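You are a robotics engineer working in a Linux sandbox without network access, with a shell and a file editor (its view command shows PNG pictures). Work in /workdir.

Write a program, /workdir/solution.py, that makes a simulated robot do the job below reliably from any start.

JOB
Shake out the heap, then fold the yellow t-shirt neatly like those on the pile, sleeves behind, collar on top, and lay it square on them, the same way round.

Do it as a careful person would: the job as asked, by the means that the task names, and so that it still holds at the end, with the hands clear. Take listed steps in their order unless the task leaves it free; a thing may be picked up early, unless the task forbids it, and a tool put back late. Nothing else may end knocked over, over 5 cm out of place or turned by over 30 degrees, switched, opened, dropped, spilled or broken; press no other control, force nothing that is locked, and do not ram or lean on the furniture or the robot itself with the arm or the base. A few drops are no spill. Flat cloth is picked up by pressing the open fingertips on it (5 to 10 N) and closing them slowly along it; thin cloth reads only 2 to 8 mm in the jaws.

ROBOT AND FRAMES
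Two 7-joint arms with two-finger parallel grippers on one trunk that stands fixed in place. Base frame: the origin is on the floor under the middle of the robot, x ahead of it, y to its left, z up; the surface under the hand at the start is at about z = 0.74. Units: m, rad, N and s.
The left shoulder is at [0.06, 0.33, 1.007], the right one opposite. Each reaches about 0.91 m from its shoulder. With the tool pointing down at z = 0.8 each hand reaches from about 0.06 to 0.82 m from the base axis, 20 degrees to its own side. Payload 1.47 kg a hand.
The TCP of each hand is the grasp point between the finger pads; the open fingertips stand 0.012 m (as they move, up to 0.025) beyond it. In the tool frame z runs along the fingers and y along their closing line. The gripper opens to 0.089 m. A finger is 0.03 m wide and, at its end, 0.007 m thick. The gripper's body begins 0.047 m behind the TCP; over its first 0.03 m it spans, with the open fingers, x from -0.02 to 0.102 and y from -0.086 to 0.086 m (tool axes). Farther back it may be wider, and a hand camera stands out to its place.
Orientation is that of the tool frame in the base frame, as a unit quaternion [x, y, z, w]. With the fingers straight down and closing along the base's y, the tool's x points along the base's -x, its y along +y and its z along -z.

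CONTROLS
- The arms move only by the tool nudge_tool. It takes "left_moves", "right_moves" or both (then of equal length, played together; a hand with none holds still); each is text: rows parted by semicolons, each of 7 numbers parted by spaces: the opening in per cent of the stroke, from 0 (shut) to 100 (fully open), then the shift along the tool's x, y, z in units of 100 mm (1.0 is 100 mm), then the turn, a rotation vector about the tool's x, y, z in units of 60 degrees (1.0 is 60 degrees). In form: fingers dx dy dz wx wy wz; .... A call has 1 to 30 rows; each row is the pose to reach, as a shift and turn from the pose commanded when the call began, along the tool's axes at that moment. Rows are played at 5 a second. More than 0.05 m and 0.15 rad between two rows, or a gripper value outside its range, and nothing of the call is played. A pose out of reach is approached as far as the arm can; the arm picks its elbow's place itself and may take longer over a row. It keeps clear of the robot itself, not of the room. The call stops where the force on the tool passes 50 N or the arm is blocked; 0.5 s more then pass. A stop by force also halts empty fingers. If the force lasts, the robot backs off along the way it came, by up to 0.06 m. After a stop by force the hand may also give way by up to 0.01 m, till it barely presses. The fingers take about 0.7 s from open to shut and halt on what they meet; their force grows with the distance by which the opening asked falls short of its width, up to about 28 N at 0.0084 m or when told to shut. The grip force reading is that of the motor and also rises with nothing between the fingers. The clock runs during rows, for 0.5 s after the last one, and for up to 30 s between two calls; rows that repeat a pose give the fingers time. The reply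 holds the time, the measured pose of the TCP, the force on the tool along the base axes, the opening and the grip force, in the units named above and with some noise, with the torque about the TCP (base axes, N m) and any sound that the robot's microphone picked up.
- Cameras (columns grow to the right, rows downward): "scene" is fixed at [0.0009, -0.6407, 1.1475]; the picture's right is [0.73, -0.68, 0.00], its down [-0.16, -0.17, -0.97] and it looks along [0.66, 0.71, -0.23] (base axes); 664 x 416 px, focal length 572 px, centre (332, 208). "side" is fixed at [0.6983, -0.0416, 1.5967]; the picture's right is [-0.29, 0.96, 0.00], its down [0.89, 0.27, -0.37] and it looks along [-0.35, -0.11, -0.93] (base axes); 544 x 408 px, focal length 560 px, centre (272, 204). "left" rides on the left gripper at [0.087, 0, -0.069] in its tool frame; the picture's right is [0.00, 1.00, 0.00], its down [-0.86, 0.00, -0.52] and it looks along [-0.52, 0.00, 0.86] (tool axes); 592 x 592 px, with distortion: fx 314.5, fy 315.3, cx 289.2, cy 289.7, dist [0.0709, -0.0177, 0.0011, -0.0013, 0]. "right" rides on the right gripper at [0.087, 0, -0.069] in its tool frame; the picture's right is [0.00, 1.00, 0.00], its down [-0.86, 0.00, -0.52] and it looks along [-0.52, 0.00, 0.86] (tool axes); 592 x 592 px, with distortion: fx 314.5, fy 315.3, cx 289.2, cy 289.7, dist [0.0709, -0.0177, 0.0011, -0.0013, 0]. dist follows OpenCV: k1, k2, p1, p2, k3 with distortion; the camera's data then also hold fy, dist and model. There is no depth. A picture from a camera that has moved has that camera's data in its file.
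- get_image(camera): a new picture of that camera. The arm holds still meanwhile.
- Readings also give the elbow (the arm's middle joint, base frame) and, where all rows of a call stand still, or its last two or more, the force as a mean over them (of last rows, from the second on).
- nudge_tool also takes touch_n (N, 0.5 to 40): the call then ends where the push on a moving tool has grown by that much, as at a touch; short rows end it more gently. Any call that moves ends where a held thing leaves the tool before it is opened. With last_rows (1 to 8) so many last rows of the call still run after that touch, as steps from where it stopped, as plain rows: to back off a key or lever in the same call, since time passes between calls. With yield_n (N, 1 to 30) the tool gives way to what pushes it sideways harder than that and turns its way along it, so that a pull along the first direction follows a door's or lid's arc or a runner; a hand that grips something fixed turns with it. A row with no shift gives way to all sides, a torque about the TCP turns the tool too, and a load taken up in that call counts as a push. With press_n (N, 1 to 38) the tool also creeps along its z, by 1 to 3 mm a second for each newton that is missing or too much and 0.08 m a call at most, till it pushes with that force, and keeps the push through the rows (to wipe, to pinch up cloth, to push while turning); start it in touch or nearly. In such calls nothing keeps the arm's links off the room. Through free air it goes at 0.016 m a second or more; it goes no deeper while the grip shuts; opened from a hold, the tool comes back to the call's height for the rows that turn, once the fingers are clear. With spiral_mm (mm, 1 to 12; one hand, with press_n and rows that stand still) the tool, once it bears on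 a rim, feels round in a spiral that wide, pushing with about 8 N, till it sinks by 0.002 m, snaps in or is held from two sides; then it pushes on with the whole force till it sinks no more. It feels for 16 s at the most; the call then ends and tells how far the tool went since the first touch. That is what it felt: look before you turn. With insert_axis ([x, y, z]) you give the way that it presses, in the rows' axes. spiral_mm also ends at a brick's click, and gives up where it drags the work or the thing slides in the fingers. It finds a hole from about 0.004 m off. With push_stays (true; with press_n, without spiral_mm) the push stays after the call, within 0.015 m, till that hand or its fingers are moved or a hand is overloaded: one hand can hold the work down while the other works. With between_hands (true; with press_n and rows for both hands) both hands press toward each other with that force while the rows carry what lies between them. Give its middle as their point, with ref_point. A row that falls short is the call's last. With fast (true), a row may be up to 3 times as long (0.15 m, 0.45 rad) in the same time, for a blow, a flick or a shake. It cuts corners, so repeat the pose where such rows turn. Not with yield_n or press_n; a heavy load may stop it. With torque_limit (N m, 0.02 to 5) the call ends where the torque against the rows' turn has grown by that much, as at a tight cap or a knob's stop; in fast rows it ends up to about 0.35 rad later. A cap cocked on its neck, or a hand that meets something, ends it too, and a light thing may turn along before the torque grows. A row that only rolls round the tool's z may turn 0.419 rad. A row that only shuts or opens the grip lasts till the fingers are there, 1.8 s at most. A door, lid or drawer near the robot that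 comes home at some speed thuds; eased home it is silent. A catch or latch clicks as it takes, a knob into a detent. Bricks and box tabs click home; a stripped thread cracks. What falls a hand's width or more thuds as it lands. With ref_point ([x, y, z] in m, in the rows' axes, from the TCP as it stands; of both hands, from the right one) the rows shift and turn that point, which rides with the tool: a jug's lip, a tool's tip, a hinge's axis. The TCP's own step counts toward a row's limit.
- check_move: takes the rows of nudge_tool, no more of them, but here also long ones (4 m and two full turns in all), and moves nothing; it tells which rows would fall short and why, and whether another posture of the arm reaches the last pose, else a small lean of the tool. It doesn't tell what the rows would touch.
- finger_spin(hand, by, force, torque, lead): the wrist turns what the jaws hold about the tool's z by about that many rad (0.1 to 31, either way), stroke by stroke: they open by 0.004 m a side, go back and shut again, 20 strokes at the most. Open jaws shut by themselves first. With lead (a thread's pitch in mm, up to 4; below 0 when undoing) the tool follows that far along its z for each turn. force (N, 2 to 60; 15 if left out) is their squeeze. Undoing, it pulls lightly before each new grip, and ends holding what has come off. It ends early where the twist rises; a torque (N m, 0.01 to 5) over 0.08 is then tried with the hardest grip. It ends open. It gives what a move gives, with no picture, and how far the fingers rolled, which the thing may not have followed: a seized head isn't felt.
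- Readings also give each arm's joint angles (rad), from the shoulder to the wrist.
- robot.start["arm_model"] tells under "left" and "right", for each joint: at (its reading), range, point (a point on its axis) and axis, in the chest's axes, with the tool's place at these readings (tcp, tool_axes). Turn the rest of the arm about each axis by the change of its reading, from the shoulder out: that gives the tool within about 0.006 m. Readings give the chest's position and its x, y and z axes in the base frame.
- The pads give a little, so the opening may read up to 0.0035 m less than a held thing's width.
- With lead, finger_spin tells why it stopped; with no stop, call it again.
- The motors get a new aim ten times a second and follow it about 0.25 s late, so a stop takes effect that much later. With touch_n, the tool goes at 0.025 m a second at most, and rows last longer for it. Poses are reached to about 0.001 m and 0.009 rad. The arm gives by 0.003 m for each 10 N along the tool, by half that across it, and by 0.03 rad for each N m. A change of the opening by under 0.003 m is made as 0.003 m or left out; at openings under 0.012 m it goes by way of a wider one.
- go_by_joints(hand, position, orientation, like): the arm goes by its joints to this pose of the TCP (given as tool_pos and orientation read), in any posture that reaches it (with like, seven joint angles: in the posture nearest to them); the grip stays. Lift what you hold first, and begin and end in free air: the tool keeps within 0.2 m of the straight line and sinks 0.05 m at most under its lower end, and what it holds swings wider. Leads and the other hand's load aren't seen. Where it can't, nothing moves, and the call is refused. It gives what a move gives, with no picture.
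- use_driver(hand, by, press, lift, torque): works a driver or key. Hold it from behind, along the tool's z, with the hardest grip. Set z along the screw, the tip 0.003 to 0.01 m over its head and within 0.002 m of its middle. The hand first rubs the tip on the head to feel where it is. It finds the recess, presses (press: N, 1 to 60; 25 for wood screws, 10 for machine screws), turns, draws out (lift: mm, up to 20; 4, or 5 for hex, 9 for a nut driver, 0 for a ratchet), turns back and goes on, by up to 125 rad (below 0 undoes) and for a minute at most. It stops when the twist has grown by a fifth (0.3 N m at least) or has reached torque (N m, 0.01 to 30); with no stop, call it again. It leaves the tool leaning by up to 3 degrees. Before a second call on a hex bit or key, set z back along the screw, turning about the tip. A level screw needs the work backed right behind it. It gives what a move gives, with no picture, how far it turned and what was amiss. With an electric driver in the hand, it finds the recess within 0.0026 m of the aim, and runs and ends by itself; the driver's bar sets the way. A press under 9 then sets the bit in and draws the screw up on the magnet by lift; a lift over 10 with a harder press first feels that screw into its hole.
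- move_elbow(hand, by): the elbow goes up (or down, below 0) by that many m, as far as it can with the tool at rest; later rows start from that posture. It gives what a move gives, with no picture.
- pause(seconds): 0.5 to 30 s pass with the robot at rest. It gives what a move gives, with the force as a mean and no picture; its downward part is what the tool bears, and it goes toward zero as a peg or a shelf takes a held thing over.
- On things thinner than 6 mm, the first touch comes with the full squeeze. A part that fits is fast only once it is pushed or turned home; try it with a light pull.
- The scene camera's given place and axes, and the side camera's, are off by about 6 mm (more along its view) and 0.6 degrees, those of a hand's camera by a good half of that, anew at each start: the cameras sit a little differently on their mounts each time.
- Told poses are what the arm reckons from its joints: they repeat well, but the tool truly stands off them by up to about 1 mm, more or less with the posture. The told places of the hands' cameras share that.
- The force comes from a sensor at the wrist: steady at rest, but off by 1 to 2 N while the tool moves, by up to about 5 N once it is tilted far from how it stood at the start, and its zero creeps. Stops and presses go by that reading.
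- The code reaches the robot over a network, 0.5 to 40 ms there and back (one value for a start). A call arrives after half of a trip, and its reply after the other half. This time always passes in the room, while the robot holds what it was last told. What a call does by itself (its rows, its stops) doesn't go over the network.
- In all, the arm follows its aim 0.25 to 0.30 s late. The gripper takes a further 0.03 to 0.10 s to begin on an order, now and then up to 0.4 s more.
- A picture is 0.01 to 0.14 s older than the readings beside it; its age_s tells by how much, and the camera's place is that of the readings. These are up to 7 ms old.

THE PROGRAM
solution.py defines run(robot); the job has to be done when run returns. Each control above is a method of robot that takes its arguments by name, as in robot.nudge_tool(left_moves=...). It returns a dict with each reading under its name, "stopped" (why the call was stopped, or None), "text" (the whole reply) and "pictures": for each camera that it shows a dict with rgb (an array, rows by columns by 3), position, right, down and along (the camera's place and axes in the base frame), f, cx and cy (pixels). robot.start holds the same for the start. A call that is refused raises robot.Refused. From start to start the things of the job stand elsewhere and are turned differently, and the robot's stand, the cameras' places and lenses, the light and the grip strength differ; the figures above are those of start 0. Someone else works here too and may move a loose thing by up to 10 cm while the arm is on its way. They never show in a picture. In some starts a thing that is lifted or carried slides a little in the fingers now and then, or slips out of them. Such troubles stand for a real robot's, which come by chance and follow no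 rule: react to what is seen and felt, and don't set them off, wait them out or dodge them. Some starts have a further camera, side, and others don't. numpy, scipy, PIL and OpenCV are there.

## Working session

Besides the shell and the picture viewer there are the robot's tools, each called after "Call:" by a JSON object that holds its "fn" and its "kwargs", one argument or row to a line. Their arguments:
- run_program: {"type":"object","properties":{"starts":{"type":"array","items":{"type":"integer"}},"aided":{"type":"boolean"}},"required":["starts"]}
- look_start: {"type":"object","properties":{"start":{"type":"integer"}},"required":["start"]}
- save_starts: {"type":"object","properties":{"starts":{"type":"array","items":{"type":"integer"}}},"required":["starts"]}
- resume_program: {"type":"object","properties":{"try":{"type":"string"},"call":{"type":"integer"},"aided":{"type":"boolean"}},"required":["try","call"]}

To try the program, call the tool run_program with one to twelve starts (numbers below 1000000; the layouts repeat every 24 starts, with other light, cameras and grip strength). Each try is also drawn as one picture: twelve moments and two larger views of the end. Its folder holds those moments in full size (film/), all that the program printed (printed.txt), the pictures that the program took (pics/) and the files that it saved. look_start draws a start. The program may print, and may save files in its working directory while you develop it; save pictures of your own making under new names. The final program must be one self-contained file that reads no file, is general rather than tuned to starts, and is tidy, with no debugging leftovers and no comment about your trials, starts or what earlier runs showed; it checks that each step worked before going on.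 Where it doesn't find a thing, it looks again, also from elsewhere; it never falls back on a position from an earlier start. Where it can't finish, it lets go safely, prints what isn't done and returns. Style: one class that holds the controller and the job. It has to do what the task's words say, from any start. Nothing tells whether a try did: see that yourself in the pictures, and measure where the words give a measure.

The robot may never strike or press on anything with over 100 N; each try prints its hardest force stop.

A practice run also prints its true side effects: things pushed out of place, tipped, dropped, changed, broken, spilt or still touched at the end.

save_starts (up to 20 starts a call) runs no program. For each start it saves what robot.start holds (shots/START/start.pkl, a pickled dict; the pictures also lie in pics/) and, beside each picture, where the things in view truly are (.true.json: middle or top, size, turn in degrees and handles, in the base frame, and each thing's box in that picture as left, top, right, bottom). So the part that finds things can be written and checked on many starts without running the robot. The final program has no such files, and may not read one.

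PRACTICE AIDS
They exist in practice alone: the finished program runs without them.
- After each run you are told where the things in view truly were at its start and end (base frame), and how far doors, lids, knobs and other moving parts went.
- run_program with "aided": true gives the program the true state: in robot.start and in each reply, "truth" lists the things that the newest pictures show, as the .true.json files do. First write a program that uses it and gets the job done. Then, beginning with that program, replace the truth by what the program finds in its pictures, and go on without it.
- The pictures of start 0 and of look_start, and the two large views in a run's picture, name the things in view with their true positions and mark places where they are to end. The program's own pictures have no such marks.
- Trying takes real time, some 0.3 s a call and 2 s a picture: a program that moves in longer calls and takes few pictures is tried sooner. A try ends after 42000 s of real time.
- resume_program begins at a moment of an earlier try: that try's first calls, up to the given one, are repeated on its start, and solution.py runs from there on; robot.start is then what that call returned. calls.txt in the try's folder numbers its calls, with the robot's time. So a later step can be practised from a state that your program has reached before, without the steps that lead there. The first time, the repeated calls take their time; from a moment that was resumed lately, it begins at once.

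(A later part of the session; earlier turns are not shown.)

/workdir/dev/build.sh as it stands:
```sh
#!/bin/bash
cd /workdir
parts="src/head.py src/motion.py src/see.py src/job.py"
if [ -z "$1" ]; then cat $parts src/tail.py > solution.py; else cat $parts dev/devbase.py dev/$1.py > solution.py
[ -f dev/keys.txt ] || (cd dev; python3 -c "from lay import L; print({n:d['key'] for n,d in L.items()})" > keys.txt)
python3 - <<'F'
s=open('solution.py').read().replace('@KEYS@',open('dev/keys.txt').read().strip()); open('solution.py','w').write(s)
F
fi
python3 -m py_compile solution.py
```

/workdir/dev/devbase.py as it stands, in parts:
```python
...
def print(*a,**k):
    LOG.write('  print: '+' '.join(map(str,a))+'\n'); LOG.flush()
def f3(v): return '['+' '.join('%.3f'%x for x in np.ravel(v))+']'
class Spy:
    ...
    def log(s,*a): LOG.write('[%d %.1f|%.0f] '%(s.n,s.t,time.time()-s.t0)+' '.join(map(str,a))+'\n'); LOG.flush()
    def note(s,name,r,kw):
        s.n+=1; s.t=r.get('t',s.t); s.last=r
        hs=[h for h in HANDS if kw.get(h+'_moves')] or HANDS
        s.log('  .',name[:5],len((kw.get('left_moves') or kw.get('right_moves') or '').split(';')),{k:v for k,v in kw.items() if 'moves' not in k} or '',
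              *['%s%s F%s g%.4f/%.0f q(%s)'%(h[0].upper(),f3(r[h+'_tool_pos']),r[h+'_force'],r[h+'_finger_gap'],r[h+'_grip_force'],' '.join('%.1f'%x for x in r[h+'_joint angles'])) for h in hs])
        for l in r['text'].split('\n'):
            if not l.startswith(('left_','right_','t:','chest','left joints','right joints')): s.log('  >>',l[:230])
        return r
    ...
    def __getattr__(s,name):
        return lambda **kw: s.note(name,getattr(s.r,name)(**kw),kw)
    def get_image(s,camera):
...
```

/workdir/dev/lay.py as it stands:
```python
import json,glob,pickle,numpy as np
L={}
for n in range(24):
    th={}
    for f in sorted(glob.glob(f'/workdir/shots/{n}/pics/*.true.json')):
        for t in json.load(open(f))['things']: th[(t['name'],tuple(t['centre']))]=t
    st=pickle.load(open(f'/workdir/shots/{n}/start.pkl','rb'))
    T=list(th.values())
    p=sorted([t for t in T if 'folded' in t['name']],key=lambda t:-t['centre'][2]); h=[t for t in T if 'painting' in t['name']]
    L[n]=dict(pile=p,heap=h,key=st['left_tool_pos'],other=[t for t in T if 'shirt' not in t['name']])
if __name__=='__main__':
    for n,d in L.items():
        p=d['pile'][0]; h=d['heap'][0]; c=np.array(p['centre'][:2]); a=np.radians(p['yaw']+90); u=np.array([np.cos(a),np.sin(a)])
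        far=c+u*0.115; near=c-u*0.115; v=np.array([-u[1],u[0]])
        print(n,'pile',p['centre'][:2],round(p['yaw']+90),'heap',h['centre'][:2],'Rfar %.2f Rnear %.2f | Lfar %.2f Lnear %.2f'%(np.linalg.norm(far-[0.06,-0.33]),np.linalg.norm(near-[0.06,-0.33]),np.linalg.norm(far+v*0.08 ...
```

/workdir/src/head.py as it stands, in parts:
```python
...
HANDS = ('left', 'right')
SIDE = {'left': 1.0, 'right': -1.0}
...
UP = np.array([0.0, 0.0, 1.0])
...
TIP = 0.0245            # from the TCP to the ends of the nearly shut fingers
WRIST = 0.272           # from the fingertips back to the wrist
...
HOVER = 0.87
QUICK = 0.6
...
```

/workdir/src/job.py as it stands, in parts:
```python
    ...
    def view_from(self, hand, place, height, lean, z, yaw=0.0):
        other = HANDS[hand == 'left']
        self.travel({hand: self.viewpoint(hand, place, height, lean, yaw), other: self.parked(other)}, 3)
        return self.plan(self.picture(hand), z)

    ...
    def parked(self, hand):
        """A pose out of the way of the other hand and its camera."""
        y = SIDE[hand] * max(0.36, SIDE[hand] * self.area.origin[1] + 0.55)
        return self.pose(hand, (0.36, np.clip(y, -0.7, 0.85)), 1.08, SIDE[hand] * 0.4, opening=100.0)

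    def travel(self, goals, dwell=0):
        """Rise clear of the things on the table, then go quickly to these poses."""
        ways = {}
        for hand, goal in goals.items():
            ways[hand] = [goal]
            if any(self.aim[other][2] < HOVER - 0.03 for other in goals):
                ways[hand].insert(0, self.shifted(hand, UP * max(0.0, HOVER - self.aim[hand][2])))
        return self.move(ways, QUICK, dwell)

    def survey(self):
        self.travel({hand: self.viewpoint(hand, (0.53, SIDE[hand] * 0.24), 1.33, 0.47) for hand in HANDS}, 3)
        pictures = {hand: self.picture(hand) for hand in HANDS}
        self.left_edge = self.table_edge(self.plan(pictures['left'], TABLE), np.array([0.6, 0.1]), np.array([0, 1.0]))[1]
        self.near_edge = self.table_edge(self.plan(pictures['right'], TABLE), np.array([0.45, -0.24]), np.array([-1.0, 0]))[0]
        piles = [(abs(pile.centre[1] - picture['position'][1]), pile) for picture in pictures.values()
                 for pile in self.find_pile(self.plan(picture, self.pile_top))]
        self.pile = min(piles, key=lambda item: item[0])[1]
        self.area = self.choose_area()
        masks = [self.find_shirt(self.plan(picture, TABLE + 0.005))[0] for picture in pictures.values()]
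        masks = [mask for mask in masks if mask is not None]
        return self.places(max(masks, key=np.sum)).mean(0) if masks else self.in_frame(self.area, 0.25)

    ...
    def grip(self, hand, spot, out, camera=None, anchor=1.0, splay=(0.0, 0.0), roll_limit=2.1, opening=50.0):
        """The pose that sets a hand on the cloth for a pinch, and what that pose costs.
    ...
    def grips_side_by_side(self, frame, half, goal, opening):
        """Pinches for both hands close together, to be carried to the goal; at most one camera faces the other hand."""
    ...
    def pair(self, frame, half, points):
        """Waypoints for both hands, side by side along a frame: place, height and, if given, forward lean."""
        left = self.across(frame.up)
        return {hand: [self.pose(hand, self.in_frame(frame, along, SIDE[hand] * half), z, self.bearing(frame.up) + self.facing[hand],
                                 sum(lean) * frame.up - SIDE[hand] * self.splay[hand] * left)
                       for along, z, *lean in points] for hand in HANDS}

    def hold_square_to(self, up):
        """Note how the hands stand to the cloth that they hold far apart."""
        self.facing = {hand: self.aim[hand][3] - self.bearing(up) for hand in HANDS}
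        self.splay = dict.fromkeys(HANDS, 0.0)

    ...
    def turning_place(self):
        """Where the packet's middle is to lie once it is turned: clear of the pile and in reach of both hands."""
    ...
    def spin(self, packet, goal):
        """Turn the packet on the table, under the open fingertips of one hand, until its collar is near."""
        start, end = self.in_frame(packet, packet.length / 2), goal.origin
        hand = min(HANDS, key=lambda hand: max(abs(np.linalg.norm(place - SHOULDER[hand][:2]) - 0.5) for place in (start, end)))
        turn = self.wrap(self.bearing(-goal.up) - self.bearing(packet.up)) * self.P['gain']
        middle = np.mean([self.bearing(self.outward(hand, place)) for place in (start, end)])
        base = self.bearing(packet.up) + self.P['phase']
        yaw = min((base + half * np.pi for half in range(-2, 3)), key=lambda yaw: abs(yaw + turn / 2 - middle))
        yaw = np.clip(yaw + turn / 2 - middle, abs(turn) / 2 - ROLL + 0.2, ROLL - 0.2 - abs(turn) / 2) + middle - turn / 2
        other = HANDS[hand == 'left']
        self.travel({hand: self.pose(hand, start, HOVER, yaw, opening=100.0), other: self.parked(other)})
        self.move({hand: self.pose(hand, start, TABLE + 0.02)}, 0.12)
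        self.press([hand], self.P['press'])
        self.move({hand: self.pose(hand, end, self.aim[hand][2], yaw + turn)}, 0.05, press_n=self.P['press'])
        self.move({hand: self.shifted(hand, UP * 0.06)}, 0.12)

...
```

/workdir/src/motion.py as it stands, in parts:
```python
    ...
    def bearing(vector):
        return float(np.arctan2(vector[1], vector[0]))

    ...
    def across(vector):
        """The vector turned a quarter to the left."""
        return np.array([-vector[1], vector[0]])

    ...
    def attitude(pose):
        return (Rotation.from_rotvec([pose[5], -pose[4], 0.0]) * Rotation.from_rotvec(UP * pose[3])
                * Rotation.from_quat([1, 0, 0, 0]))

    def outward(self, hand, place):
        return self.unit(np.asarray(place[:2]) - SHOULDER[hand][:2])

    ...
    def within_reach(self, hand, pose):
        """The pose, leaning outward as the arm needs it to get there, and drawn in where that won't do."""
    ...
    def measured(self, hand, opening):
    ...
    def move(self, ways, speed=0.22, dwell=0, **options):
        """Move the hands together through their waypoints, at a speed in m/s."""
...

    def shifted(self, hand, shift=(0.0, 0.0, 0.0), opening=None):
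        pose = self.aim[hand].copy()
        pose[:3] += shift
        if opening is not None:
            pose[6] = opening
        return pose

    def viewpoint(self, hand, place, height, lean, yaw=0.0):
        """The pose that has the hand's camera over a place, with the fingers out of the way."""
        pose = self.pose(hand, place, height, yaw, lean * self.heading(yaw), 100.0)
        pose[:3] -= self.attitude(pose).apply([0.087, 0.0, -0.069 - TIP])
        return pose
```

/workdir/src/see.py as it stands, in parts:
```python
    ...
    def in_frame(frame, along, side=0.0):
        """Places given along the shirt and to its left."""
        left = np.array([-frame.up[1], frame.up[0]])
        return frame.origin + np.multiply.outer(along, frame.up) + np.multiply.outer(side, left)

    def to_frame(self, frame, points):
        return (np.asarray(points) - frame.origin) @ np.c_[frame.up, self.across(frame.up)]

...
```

View /workdir/v/m.png

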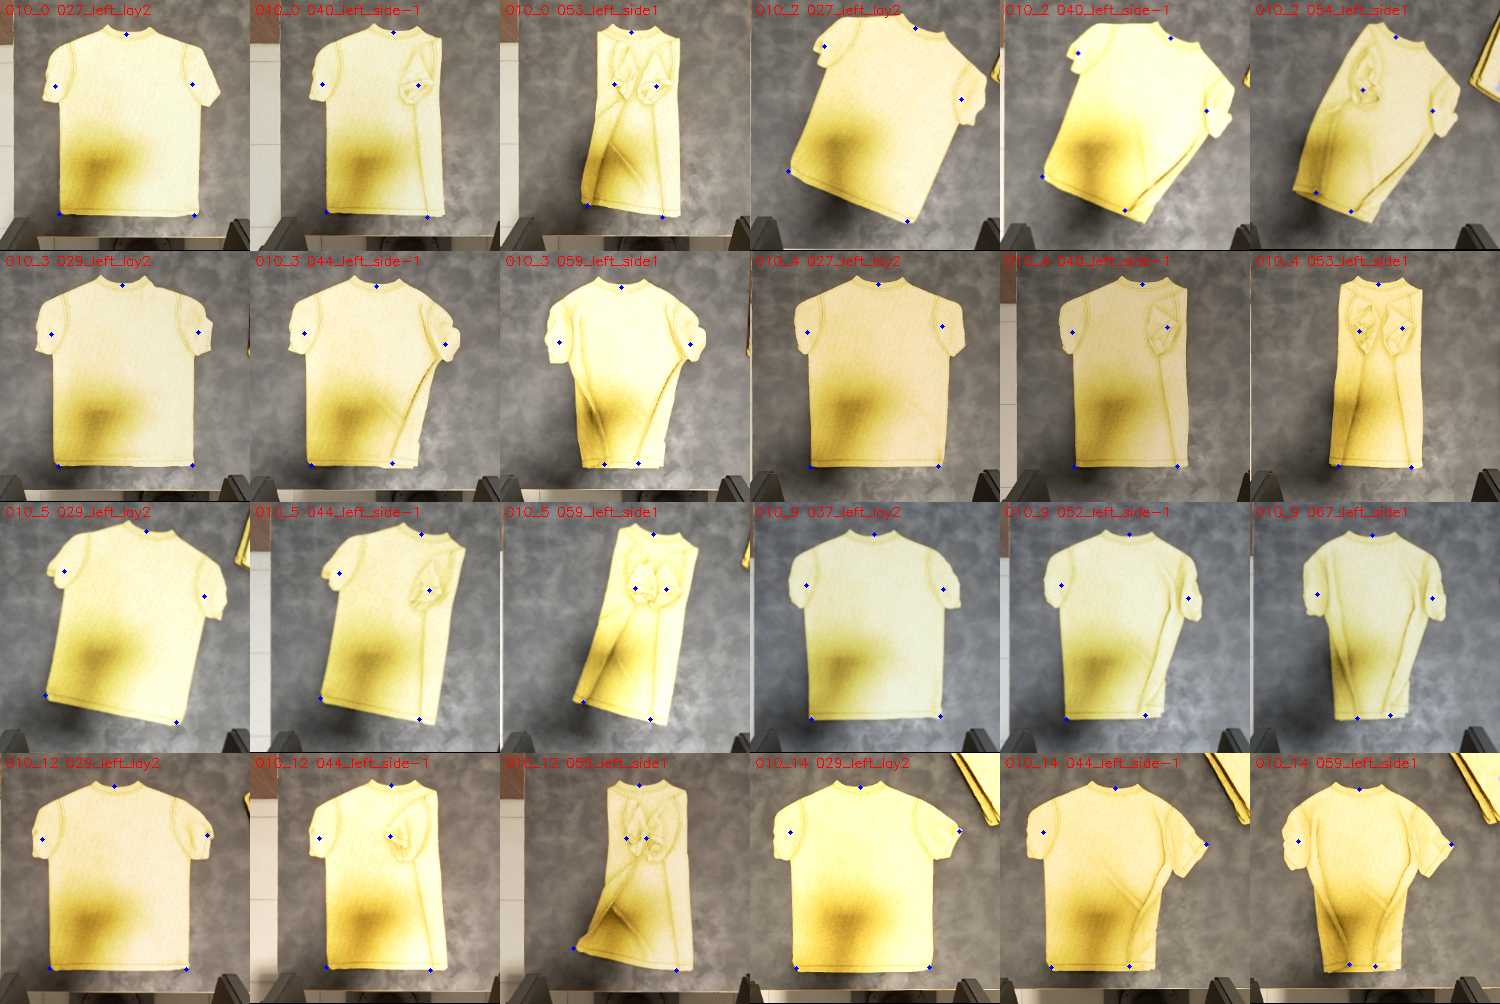

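```bash
cd /workdir; python3 - <<'E'
s=open('src/motion.py').read()
s=s.replace('''    def shifted(self, hand,''','''    def swing(self, hand, pose):
        """Take an arm by its joints through free air to a pose, with its elbow up."""
        pose = self.within_reach(hand, pose)
        turn = self.attitude(pose)
        out = self.bearing(self.outward(hand, pose[:3] - turn.apply(UP * WRIST)))
        like = [-SIDE[hand] * out, 0.3, 0.0, 1.8, 0.0, 1.1, SIDE[hand] * (pose[3] - out)]
        try:
            self.reading = self.robot.go_by_joints(hand=hand, position=(pose[:3] - turn.apply(UP * TIP)).tolist(),
                                                   orientation=turn.as_quat().tolist(), like=[float(angle) for angle in like])
        except self.robot.Refused:
            return
        self.aim[hand] = self.measured(hand, self.aim[hand][6])

    def shifted(self, hand,''')
open('src/motion.py','w').write(s)
s=open('src/job.py').read()
a=s.index('    def travel('); b=s.index('    def survey(')
s=s[:a]+'''    def travel(self, goals, dwell=0):
        """Rise clear of the things on the table, then go to these poses, the hands in their order."""
        low = {hand: self.shifted(hand, UP * (HOVER - self.aim[hand][2])) for hand in goals if self.aim[hand][2] < HOVER - 0.03}
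        if low:
            self.move(low, QUICK)
        for hand, goal in goals.items():
            if np.linalg.norm((goal - self.aim[hand])[:4]) > 0.05:
                self.swing(hand, goal)
        return self.move(goals, QUICK, dwell)

'''+s[b:]
s=s.replace("self.travel({hand: self.viewpoint(hand, place, height, lean, yaw), other: self.parked(other)}, 3)","self.travel({other: self.parked(other), hand: self.viewpoint(hand, place, height, lean, yaw)}, 2)")
s=s.replace("self.travel({hand: self.pose(hand, start, HOVER, yaw, opening=100.0), other: self.parked(other)})","self.travel({other: self.parked(other), hand: self.pose(hand, start, HOVER, yaw, opening=100.0)})")
open('src/job.py','w').write(s)
s=open('dev/devbase.py').read()
s=s.replace('''        return lambda **kw: s.note(name,getattr(s.r,name)(**kw),kw)''','''        def call(**kw):
            try: r=getattr(s.r,name)(**kw)
            except s.Refused as e: s.n+=1; s.log('  >> refused',name,kw.get('hand'),str(e)[:200]); raise
            return s.note(name,r,{k:(f3(v) if isinstance(v,list) else v) for k,v in kw.items() if k not in('orientation','position')})
        return call''')
s=s.replace("hs=[h for h in HANDS if kw.get(h+'_moves')] or HANDS","hs=[h for h in HANDS if kw.get(h+'_moves') or kw.get('hand')==h] or HANDS")
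open('dev/devbase.py','w').write(s)
E
cat > dev/e8.py <<'E'
class Dev(ShirtFolder):
    def work(s):
        s.P=dict(splay=0.1)
        s.survey(); a=s.area
        def up(g,h=0.16): return {k:v.pose+np.r_[0,0,h,0,0,0,0] for k,v in g.items()}
        def look(): s.travel({'right':s.parked('right'),'left':s.viewpoint('left',s.in_frame(a,0.1),1.3,0.52)},2)
        look(); print('hem')
        g={h:s.grip(h,s.in_frame(a,0.05,SIDE[h]*0.14),-a.up,SIDE[h]*s.across(a.up)) for h in HANDS}
        s.travel(up(g)); s.hold_square_to(a.up)
        for w in ([(0.1,0.9),(0.25,1.26)],[(0.46,1.22)],[(0.46,1.16),(0.29,0.97),(0.12,0.9),(0.024,0.88)]): s.move(s.pair(a,0.14,w))
        look(); print('sleeve')
        for h in HANDS:
            p=s.in_frame(a,0.32,SIDE[h]*0.19); o=HANDS[h=='left']
            s.travel({o:s.parked(o),**up({h:s.grip(h,p,SIDE[h]*s.across(a.up))})})
            s.move({h:s.pose(h,s.in_frame(a,0.32,0),0.92)}); look()
        print('half')
        hem=SimpleNamespace(origin=s.in_frame(a,0.022),up=a.up); goal=SimpleNamespace(origin=s.in_frame(a,0.41),up=a.up)
        s.travel(up(s.grips_side_by_side(hem,0.066,goal,50.)))
        s.move(s.pair(a,0.066,[(0.2,1.0),(0.41,0.88)])); look()
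        print('stack'); t=s.turning_place(); pile=s.pile
        end=SimpleNamespace(origin=s.in_frame(t,-0.08),up=t.up); goal=SimpleNamespace(origin=pile.centre-0.11*pile.up,up=pile.up)
        s.travel(up(s.grips_side_by_side(end,0.066,goal,50.)))
        s.move(s.pair(end,0.066,[(0.11,1.03)])); s.move(s.pair(goal,0.066,[(0.0,1.02)])); s.move(s.pair(goal,0.066,[(0.12,0.92),(0.2,0.85)]))
        print({h:f3(np.r_[s.to_frame(goal,s.aim[h][:2]),s.aim[h][2:6]]) for h in HANDS})
        s.travel({h:s.parked(h) for h in HANDS})
E
dev/build.sh e8; cd dev; python3 - <<'E'
from lay import L
import numpy as np
for n,d in L.items():
    if not d['pile']: print(n,'no pile in view'); continue
    p=d['pile'][0]; c=np.array(p['centre'][:2]); a=np.radians(p['yaw']+90); u=np.array([np.cos(a),np.sin(a)]); v=np.array([-u[1],u[0]])
    print(n,p['centre'][:2],round(p['yaw']+90),'L %.3f'%np.linalg.norm(c+u*0.09+v*0.066-[0.06,0.33]))
E
```

```text
0 [0.646, -0.321] -9 L 0.911
1 [0.613, -0.133] -17 L 0.784
2 [0.654, 0.011] -24 L 0.763
3 [0.655, -0.157] -3 L 0.809
4 [0.505, -0.189] 1 L 0.699
5 [0.713, -0.182] -17 L 0.895
6 [0.713, -0.176] -2 L 0.867
7 [0.655, -0.275] -2 L 0.875
8 [0.538, 0.064] 21 L 0.565
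9 [0.559, -0.308] 15 L 0.792
10 [0.602, 0.001] -10 L 0.700
11 [0.59, -0.236] 17 L 0.764
12 [0.642, -0.446] 17 L 0.945
13 [0.592, -0.341] -15 L 0.896
14 no pile in view
15 [0.656, -0.321] 1 L 0.900
16 [0.58, -0.237] 18 L 0.755
17 [0.621, -0.286] -18 L 0.885
18 [0.692, -0.215] 10 L 0.848
19 [0.742, -0.193] -4 L 0.904
20 [0.544, -0.257] -33 L 0.832
21 [0.612, -0.27] -5 L 0.844
22 no pile in view
23 [0.58, -0.322] -17 L 0.877
```

Call:
{"fn": "run_program", "kwargs": {
  "starts": [0,8,12,5],
  "aided": true
}}

```text
start 0: the program ran to its end; ended at 96 s after 45 calls; force stops 0; side effects: none; picture: runs/014_start0/film.png
truly, at the start (base frame, m): yellow painting t-shirt middle [0.581, -0.052, 0.772], its own corners (two of the hem, then the upper outer ends) [[0.66, -0.063, 0.741], [0.587, -0.057, 0.741], [0.551, 0.054, 0.741], [0.621, -0.138, 0.741]], the middle of its top edge [0.503, -0.015, 0.745], 21% lying open; folded yellow t-shirt middle [0.646, -0.321, 0.771], turned -99.0 degrees; folded yellow t-shirt middle [0.656, -0.324, 0.75], turned -101.0 degrees; white wavy ring middle [0.59, -0.567, 0.745], turned -38.0 degrees; white wavy ring middle [0.71, -0.567, 0.745], turned -83.0 degrees; orange wavy ring middle [0.59, -0.692, 0.745], turned -97.0 degrees
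truly, at the end (base frame, m): yellow painting t-shirt middle [0.581, -0.052, 0.772], its own corners (two of the hem, then the upper outer ends) [[0.66, -0.063, 0.741], [0.587, -0.057, 0.741], [0.551, 0.054, 0.741], [0.621, -0.138, 0.741]], the middle of its top edge [0.503, -0.015, 0.745], 21% lying open

start 8: the program ran to its end; ended at 111 s after 45 calls; force stops 0; side effects: none; picture: runs/014_start8/film.png
truly, at the start (base frame, m): yellow painting t-shirt middle [0.565, 0.36, 0.772], its own corners (two of the hem, then the upper outer ends) [[0.643, 0.376, 0.741], [0.572, 0.357, 0.741], [0.502, 0.45, 0.741], [0.631, 0.291, 0.741]], the middle of its top edge [0.479, 0.37, 0.745], 20% lying open; folded yellow t-shirt middle [0.538, 0.064, 0.771], turned -69.0 degrees; folded yellow t-shirt middle [0.546, 0.073, 0.75], turned -72.0 degrees; white wavy ring middle [0.59, -0.167, 0.745], turned -38.0 degrees
truly, at the end (base frame, m): yellow painting t-shirt middle [0.565, 0.36, 0.772], its own corners (two of the hem, then the upper outer ends) [[0.643, 0.376, 0.741], [0.572, 0.357, 0.741], [0.502, 0.45, 0.741], [0.631, 0.291, 0.741]], the middle of its top edge [0.479, 0.37, 0.745], 20% lying open; orange wavy ring middle [0.59, -0.292, 0.745], turned -97.0 degrees

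start 12: the program ran to its end; ended at 105 s after 45 calls; force stops 0; side effects: none; picture: runs/014_start12/film.png
truly, at the start (base frame, m): yellow painting t-shirt middle [0.63, -0.202, 0.772], its own corners (two of the hem, then the upper outer ends) [[0.706, -0.224, 0.741], [0.635, -0.207, 0.741], [0.617, -0.092, 0.741], [0.656, -0.293, 0.741]], the middle of its top edge [0.559, -0.152, 0.745], 20% lying open; folded yellow t-shirt middle [0.642, -0.446, 0.771], turned -73.0 degrees; folded yellow t-shirt middle [0.651, -0.435, 0.75], turned -75.0 degrees; white wavy ring middle [0.59, -0.667, 0.745], turned -38.0 degrees; white wavy ring middle [0.71, -0.667, 0.745], turned -83.0 degrees
truly, at the end (base frame, m): yellow painting t-shirt middle [0.63, -0.202, 0.772], its own corners (two of the hem, then the upper outer ends) [[0.706, -0.224, 0.741], [0.635, -0.207, 0.741], [0.617, -0.092, 0.741], [0.656, -0.293, 0.741]], the middle of its top edge [0.559, -0.152, 0.745], 20% lying open

start 5: the program ran to its end; ended at 101 s after 45 calls; force stops 0; side effects: none; picture: runs/014_start5/film.png
truly, at the start (base frame, m): yellow painting t-shirt middle [0.483, 0.07, 0.772], its own corners (two of the hem, then the upper outer ends) [[0.562, 0.063, 0.741], [0.489, 0.066, 0.741], [0.448, 0.175, 0.741], [0.526, -0.014, 0.741]], the middle of its top edge [0.403, 0.105, 0.745], 21% lying open; folded yellow t-shirt middle [0.713, -0.182, 0.771], turned -107.0 degrees; folded yellow t-shirt middle [0.723, -0.18, 0.75], turned -110.0 degrees; white wavy ring middle [0.54, -0.417, 0.745], turned -38.0 degrees
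truly, at the end (base frame, m): yellow painting t-shirt middle [0.483, 0.07, 0.772], its own corners (two of the hem, then the upper outer ends) [[0.562, 0.063, 0.741], [0.489, 0.066, 0.741], [0.448, 0.175, 0.741], [0.526, -0.014, 0.741]], the middle of its top edge [0.403, 0.105, 0.745], 21% lying open; white wavy ring middle [0.54, -0.417, 0.745], turned -38.0 degrees; orange wavy ring middle [0.54, -0.542, 0.745], turned -97.0 degrees
```

```bash
cd /workdir; sed 's/F\[[^]]*\]//g; s/g0[.0-9/]*//g' runs/014_start12/log.txt | cut -c1-200; for n in 0 8 5; do echo == $n; grep ">>\|print: {" runs/014_start$n/log.txt | cut -c1-220; done
```

```text
[1 3.9|8]   . go_by 1 {'hand': 'left', 'like': '[0.281 0.300 0.000 1.800 0.000 1.100 0.281]'} L[0.484 0.241 1.229]   q(0.3 -0.4 -0.0 1.9 -0.1 1.2 0.3)
[2 7.1|15]   . go_by 1 {'hand': 'right', 'like': '[0.281 0.300 0.000 1.800 0.000 1.100 0.281]'} R[0.484 -0.240 1.230]   q(0.3 -0.4 -0.0 1.9 -0.1 1.2 0.3)
[3 8.5|17]   . nudge 4 {'fast': True} L[0.483 0.239 1.230]   q(0.3 -0.4 -0.0 1.9 -0.1 1.2 0.3) R[0.484 -0.240 1.228]   q(0.3 -0.4 -0.0 1.9 -0.1 1.3 0.3)
[4 8.5|18]   pic left  [0.706 -0.224 0.741 0.635 -0.207 0.741 0.617 -0.092 0.741 0.656 -0.293 0.741] [0.559 -0.152 0.745] 0.2 0.851 [0.551 -0.127 0.664 -0.319 0.708 -0.284 0.625 -0.074]
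[5 8.5|19]   pic right  [0.706 -0.224 0.741 0.635 -0.207 0.741 0.617 -0.092 0.741 0.656 -0.293 0.741] [0.559 -0.152 0.745] 0.2 0.851 [0.551 -0.127 0.664 -0.319 0.708 -0.284 0.625 -0.074]
[6 11.9|27]   . go_by 1 {'hand': 'right', 'like': '[-0.733 0.300 0.000 1.800 0.000 1.100 -0.333]'} R[0.361 -0.599 1.105]   q(-0.7 -0.2 0.0 1.9 0.0 1.5 -0.3)
[7 13.6|29]   . go_by 1 {'hand': 'left', 'like': '[1.079 0.300 0.000 1.800 0.000 1.100 1.079]'} L[0.386 -0.051 1.197]   q(0.7 -0.1 0.3 1.7 -0.4 1.3 1.1)
[8 15.5|34]   . nudge 3 {'fast': True} L[0.387 -0.050 1.197]   q(0.7 -0.1 0.3 1.7 -0.4 1.3 1.1) R[0.359 -0.601 1.104]   q(-0.7 -0.2 0.0 1.9 -0.0 1.5 -0.3)
  print: hem
[9 18.4|41]   . go_by 1 {'hand': 'left', 'like': '[0.677 0.300 0.000 1.800 0.000 1.100 -0.893]'} L[0.358 0.090 0.925]   q(0.7 -0.2 -0.1 2.4 -0.0 1.0 -0.9)
[10 21.6|48]   . go_by 1 {'hand': 'right', 'like': '[0.439 0.300 0.000 1.800 0.000 1.100 2.009]'} R[0.358 -0.190 0.924]   q(0.1 -0.5 0.3 2.6 0.2 1.0 1.9)
[11 22.9|50]   . nudge 1 {'fast': True} L[0.358 0.089 0.925]   q(0.7 -0.2 -0.1 2.4 -0.0 1.0 -0.9) R[0.359 -0.190 0.925]   q(0.1 -0.5 0.3 2.6 0.2 1.0 1.9)
[12 25.8|56]   . nudge 11  L[0.573 0.095 1.282]   q(0.5 0.3 -0.2 0.8 0.1 1.7 -1.2) R[0.572 -0.192 1.283]   q(0.0 0.3 0.3 0.8 -0.1 1.8 1.9)
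[13 27.4|59]   . nudge 5  L[0.773 0.098 1.237]   q(0.4 0.6 -0.2 0.8 0.1 1.0 -1.3) R[0.772 -0.194 1.240]   q(0.0 0.5 0.3 0.8 -0.2 1.1 1.8)
[14 31.3|68]   . nudge 16  L[0.352 0.090 0.904]   q(0.8 -0.2 -0.1 2.5 -0.0 0.9 -0.9) R[0.354 -0.190 0.902]   q(0.1 -0.4 0.4 2.6 0.2 0.9 1.9)
[15 34.5|73]   . go_by 1 {'hand': 'right', 'like': '[-0.733 0.300 0.000 1.800 0.000 1.100 -0.333]'} R[0.360 -0.601 1.105]   q(-0.7 -0.2 0.0 1.9 0.0 1.5 -0.3)
[16 37.4|79]   . go_by 1 {'hand': 'left', 'like': '[1.079 0.300 0.000 1.800 0.000 1.100 1.079]'} L[0.387 -0.050 1.197]   q(0.7 -0.1 0.3 1.7 -0.4 1.3 1.1)
[17 38.6|82]   . nudge 3 {'fast': True} L[0.387 -0.050 1.197]   q(0.7 -0.1 0.3 1.7 -0.4 1.3 1.1) R[0.360 -0.599 1.105]   q(-0.7 -0.2 0.0 1.9 0.0 1.5 -0.3)
  print: sleeve
[18 40.2|85]   . go_by 1 {'hand': 'left', 'like': '[0.282 0.300 0.000 1.800 0.000 1.100 0.282]'} L[0.648 0.160 0.924]   q(0.3 0.5 -0.0 1.5 0.0 1.2 0.3)
[19 41.5|87]   . nudge 1 {'fast': True} L[0.649 0.160 0.925]   q(0.3 0.5 -0.0 1.5 0.0 1.2 0.3) R[0.360 -0.600 1.104]   q(-0.7 -0.2 0.0 1.9 0.0 1.5 -0.3)
[20 43.0|90]   . nudge 5  L[0.647 -0.048 0.944]   q(0.6 0.9 0.0 0.8 -0.0 1.4 0.6)
[21 44.9|94]   . go_by 1 {'hand': 'left', 'like': '[1.079 0.300 0.000 1.800 0.000 1.100 1.079]'} L[0.386 -0.051 1.197]   q(0.8 -0.1 0.3 1.7 -0.4 1.3 1.1)
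[22 46.1|96]   . nudge 3 {'fast': True} L[0.387 -0.049 1.197]   q(0.8 -0.1 0.3 1.7 -0.4 1.3 1.1) R[0.360 -0.600 1.104]   q(-0.7 -0.2 0.0 1.9 -0.0 1.5 -0.3)
[23 48.3|100]   . go_by 1 {'hand': 'left', 'like': '[-0.516 0.300 0.000 1.800 0.000 1.100 -0.116]'} L[0.360 0.500 1.104]   q(-0.5 -0.4 -0.0 2.1 -0.0 1.5 -0.1)
[24 50.8|105]   . go_by 1 {'hand': 'right', 'like': '[0.119 0.300 0.000 1.800 0.000 1.100 0.119]'} R[0.648 -0.261 0.925]   q(0.1 0.4 0.0 1.6 -0.0 1.1 0.1)
[25 52.9|109]   . nudge 1 {'fast': True} L[0.360 0.500 1.104]   q(-0.5 -0.4 -0.0 2.1 -0.0 1.5 -0.1) R[0.648 -0.259 0.924]   q(0.1 0.4 0.0 1.6 -0.0 1.1 0.1)
[26 54.6|112]   . nudge 5  R[0.649 -0.049 0.943]   q(0.4 0.7 0.1 1.1 -0.1 1.3 0.5)
[27 56.8|117]   . go_by 1 {'hand': 'right', 'like': '[-0.733 0.300 0.000 1.800 0.000 1.100 -0.333]'} R[0.359 -0.600 1.104]   q(-0.7 -0.2 0.0 1.9 0.0 1.5 -0.3)
[28 59.7|122]   . go_by 1 {'hand': 'left', 'like': '[1.079 0.300 0.000 1.800 0.000 1.100 1.079]'} L[0.388 -0.050 1.197]   q(0.7 -0.1 0.3 1.7 -0.4 1.3 1.1)
[29 61.6|125]   . nudge 3 {'fast': True} L[0.386 -0.050 1.197]   q(0.7 -0.1 0.3 1.7 -0.4 1.3 1.1) R[0.361 -0.600 1.104]   q(-0.7 -0.2 0.0 1.9 -0.0 1.5 -0.3)
  print: half
[30 64.6|130]   . go_by 1 {'hand': 'left', 'like': '[0.766 0.300 0.000 1.800 0.000 1.100 -0.805]'} L[0.330 0.021 0.927]   q(0.6 -0.2 0.2 2.5 0.3 0.8 -0.9)
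[31 67.9|136]   . go_by 1 {'hand': 'right', 'like': '[0.605 0.300 0.000 1.800 0.000 1.100 2.175]'} R[0.330 -0.119 0.926]   q(0.1 -0.5 0.4 2.6 0.3 1.0 1.9)
[32 69.2|139]   . nudge 1 {'fast': True} L[0.331 0.021 0.927]   q(0.6 -0.2 0.2 2.5 0.3 0.8 -1.0) R[0.331 -0.118 0.926]   q(0.1 -0.5 0.4 2.6 0.3 1.0 1.9)
[33 73.2|146]   . nudge 12  L[0.735 0.024 0.903]   q(0.4 1.0 0.0 0.8 0.2 1.2 -1.3) R[0.737 -0.120 0.905]   q(0.1 0.9 0.3 0.8 -0.1 1.3 1.9)
[34 76.4|153]   . go_by 1 {'hand': 'right', 'like': '[-0.733 0.300 0.000 1.800 0.000 1.100 -0.333]'} R[0.359 -0.600 1.103]   q(-0.7 -0.2 0.0 1.9 0.0 1.5 -0.3)
[35 79.8|159]   . go_by 1 {'hand': 'left', 'like': '[1.079 0.300 0.000 1.800 0.000 1.100 1.079]'} L[0.386 -0.051 1.197]   q(0.8 -0.1 0.3 1.7 -0.4 1.3 1.1)
[36 81.7|162]   . nudge 3 {'fast': True} L[0.387 -0.050 1.197]   q(0.8 -0.1 0.3 1.6 -0.4 1.4 1.1) R[0.361 -0.601 1.106]   q(-0.7 -0.2 0.0 1.9 0.0 1.5 -0.3)
  print: stack
[37 85.0|168]   . go_by 1 {'hand': 'left', 'like': '[0.489 0.300 0.000 1.800 0.000 1.100 -1.082]'} L[0.548 0.021 0.927]   q(0.4 0.3 0.2 1.8 0.2 1.0 -1.1)
[38 88.2|175]   . go_by 1 {'hand': 'right', 'like': '[0.365 0.300 0.000 1.800 0.000 1.100 1.936]'} R[0.548 -0.118 0.926]   q(0.4 0.2 0.0 1.9 0.1 1.0 1.9)
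[39 89.5|178]   . nudge 1 {'fast': True} L[0.548 0.021 0.927]   q(0.4 0.3 0.2 1.8 0.1 1.0 -1.1) R[0.549 -0.119 0.926]   q(0.4 0.2 0.0 1.9 0.1 1.0 1.9)
[40 91.0|181]   . nudge 5  L[0.676 0.022 1.053]   q(0.3 0.7 0.1 0.8 0.1 1.4 -1.1) R[0.677 -0.119 1.054]   q(0.3 0.7 -0.0 0.8 0.1 1.6 1.9)
[41 94.6|188]   . nudge 11  L[0.507 -0.394 1.035]   q(1.0 0.9 0.1 0.8 -0.0 0.6 -0.3) R[0.556 -0.538 1.044]   q(-0.2 0.3 -0.2 1.5 0.1 1.5 0.8)
[42 97.3|192]   . nudge 7  L[0.666 -0.310 0.864]   q(0.7 1.3 0.2 0.8 -0.1 0.0 -0.6) R[0.747 -0.479 0.874]   q(-0.2 1.0 -0.1 0.8 0.2 1.3 1.0)
  print: {'left': '[0.183 0.101 0.850 -1.278 0.642 -0.809]', 'right': '[0.200 -0.066 0.850 -1.278 0.025 0.084]'}
[43 100.5|198]   . go_by 1 {'hand': 'left', 'like': '[-0.516 0.300 0.000 1.800 0.000 1.100 -0.116]'} L[0.358 0.499 1.105]   q(-0.5 -0.4 -0.0 2.1 -0.0 1.5 -0.1)
[44 102.7|202]   . go_by 1 {'hand': 'right', 'like': '[-0.733 0.300 0.000 1.800 0.000 1.100 -0.333]'} R[0.360 -0.598 1.104]   q(-0.7 -0.3 -0.0 1.9 0.0 1.5 -0.3)
[45 104.8|205]   . nudge 1 {'fast': True} L[0.362 0.501 1.104]   q(-0.5 -0.4 -0.0 2.1 -0.0 1.5 -0.1) R[0.360 -0.602 1.105]   q(-0.7 -0.2 -0.0 1.9 -0.0 1.5 -0.3)
[45 104.8|205] end
== 0
  print: {'left': '[0.201 0.068 0.851 -1.730 0.673 -0.815]', 'right': '[0.200 -0.065 0.850 -1.727 0.016 0.095]'}
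== 8
  print: {'left': '[0.200 0.066 0.850 1.917 0.034 -0.094]', 'right': '[0.201 -0.066 0.851 1.915 -0.071 0.187]'}
== 5
  print: {'left': '[0.200 0.065 0.851 1.268 0.725 -0.573]', 'right': '[0.199 -0.066 0.850 1.273 0.065 0.195]'}
```

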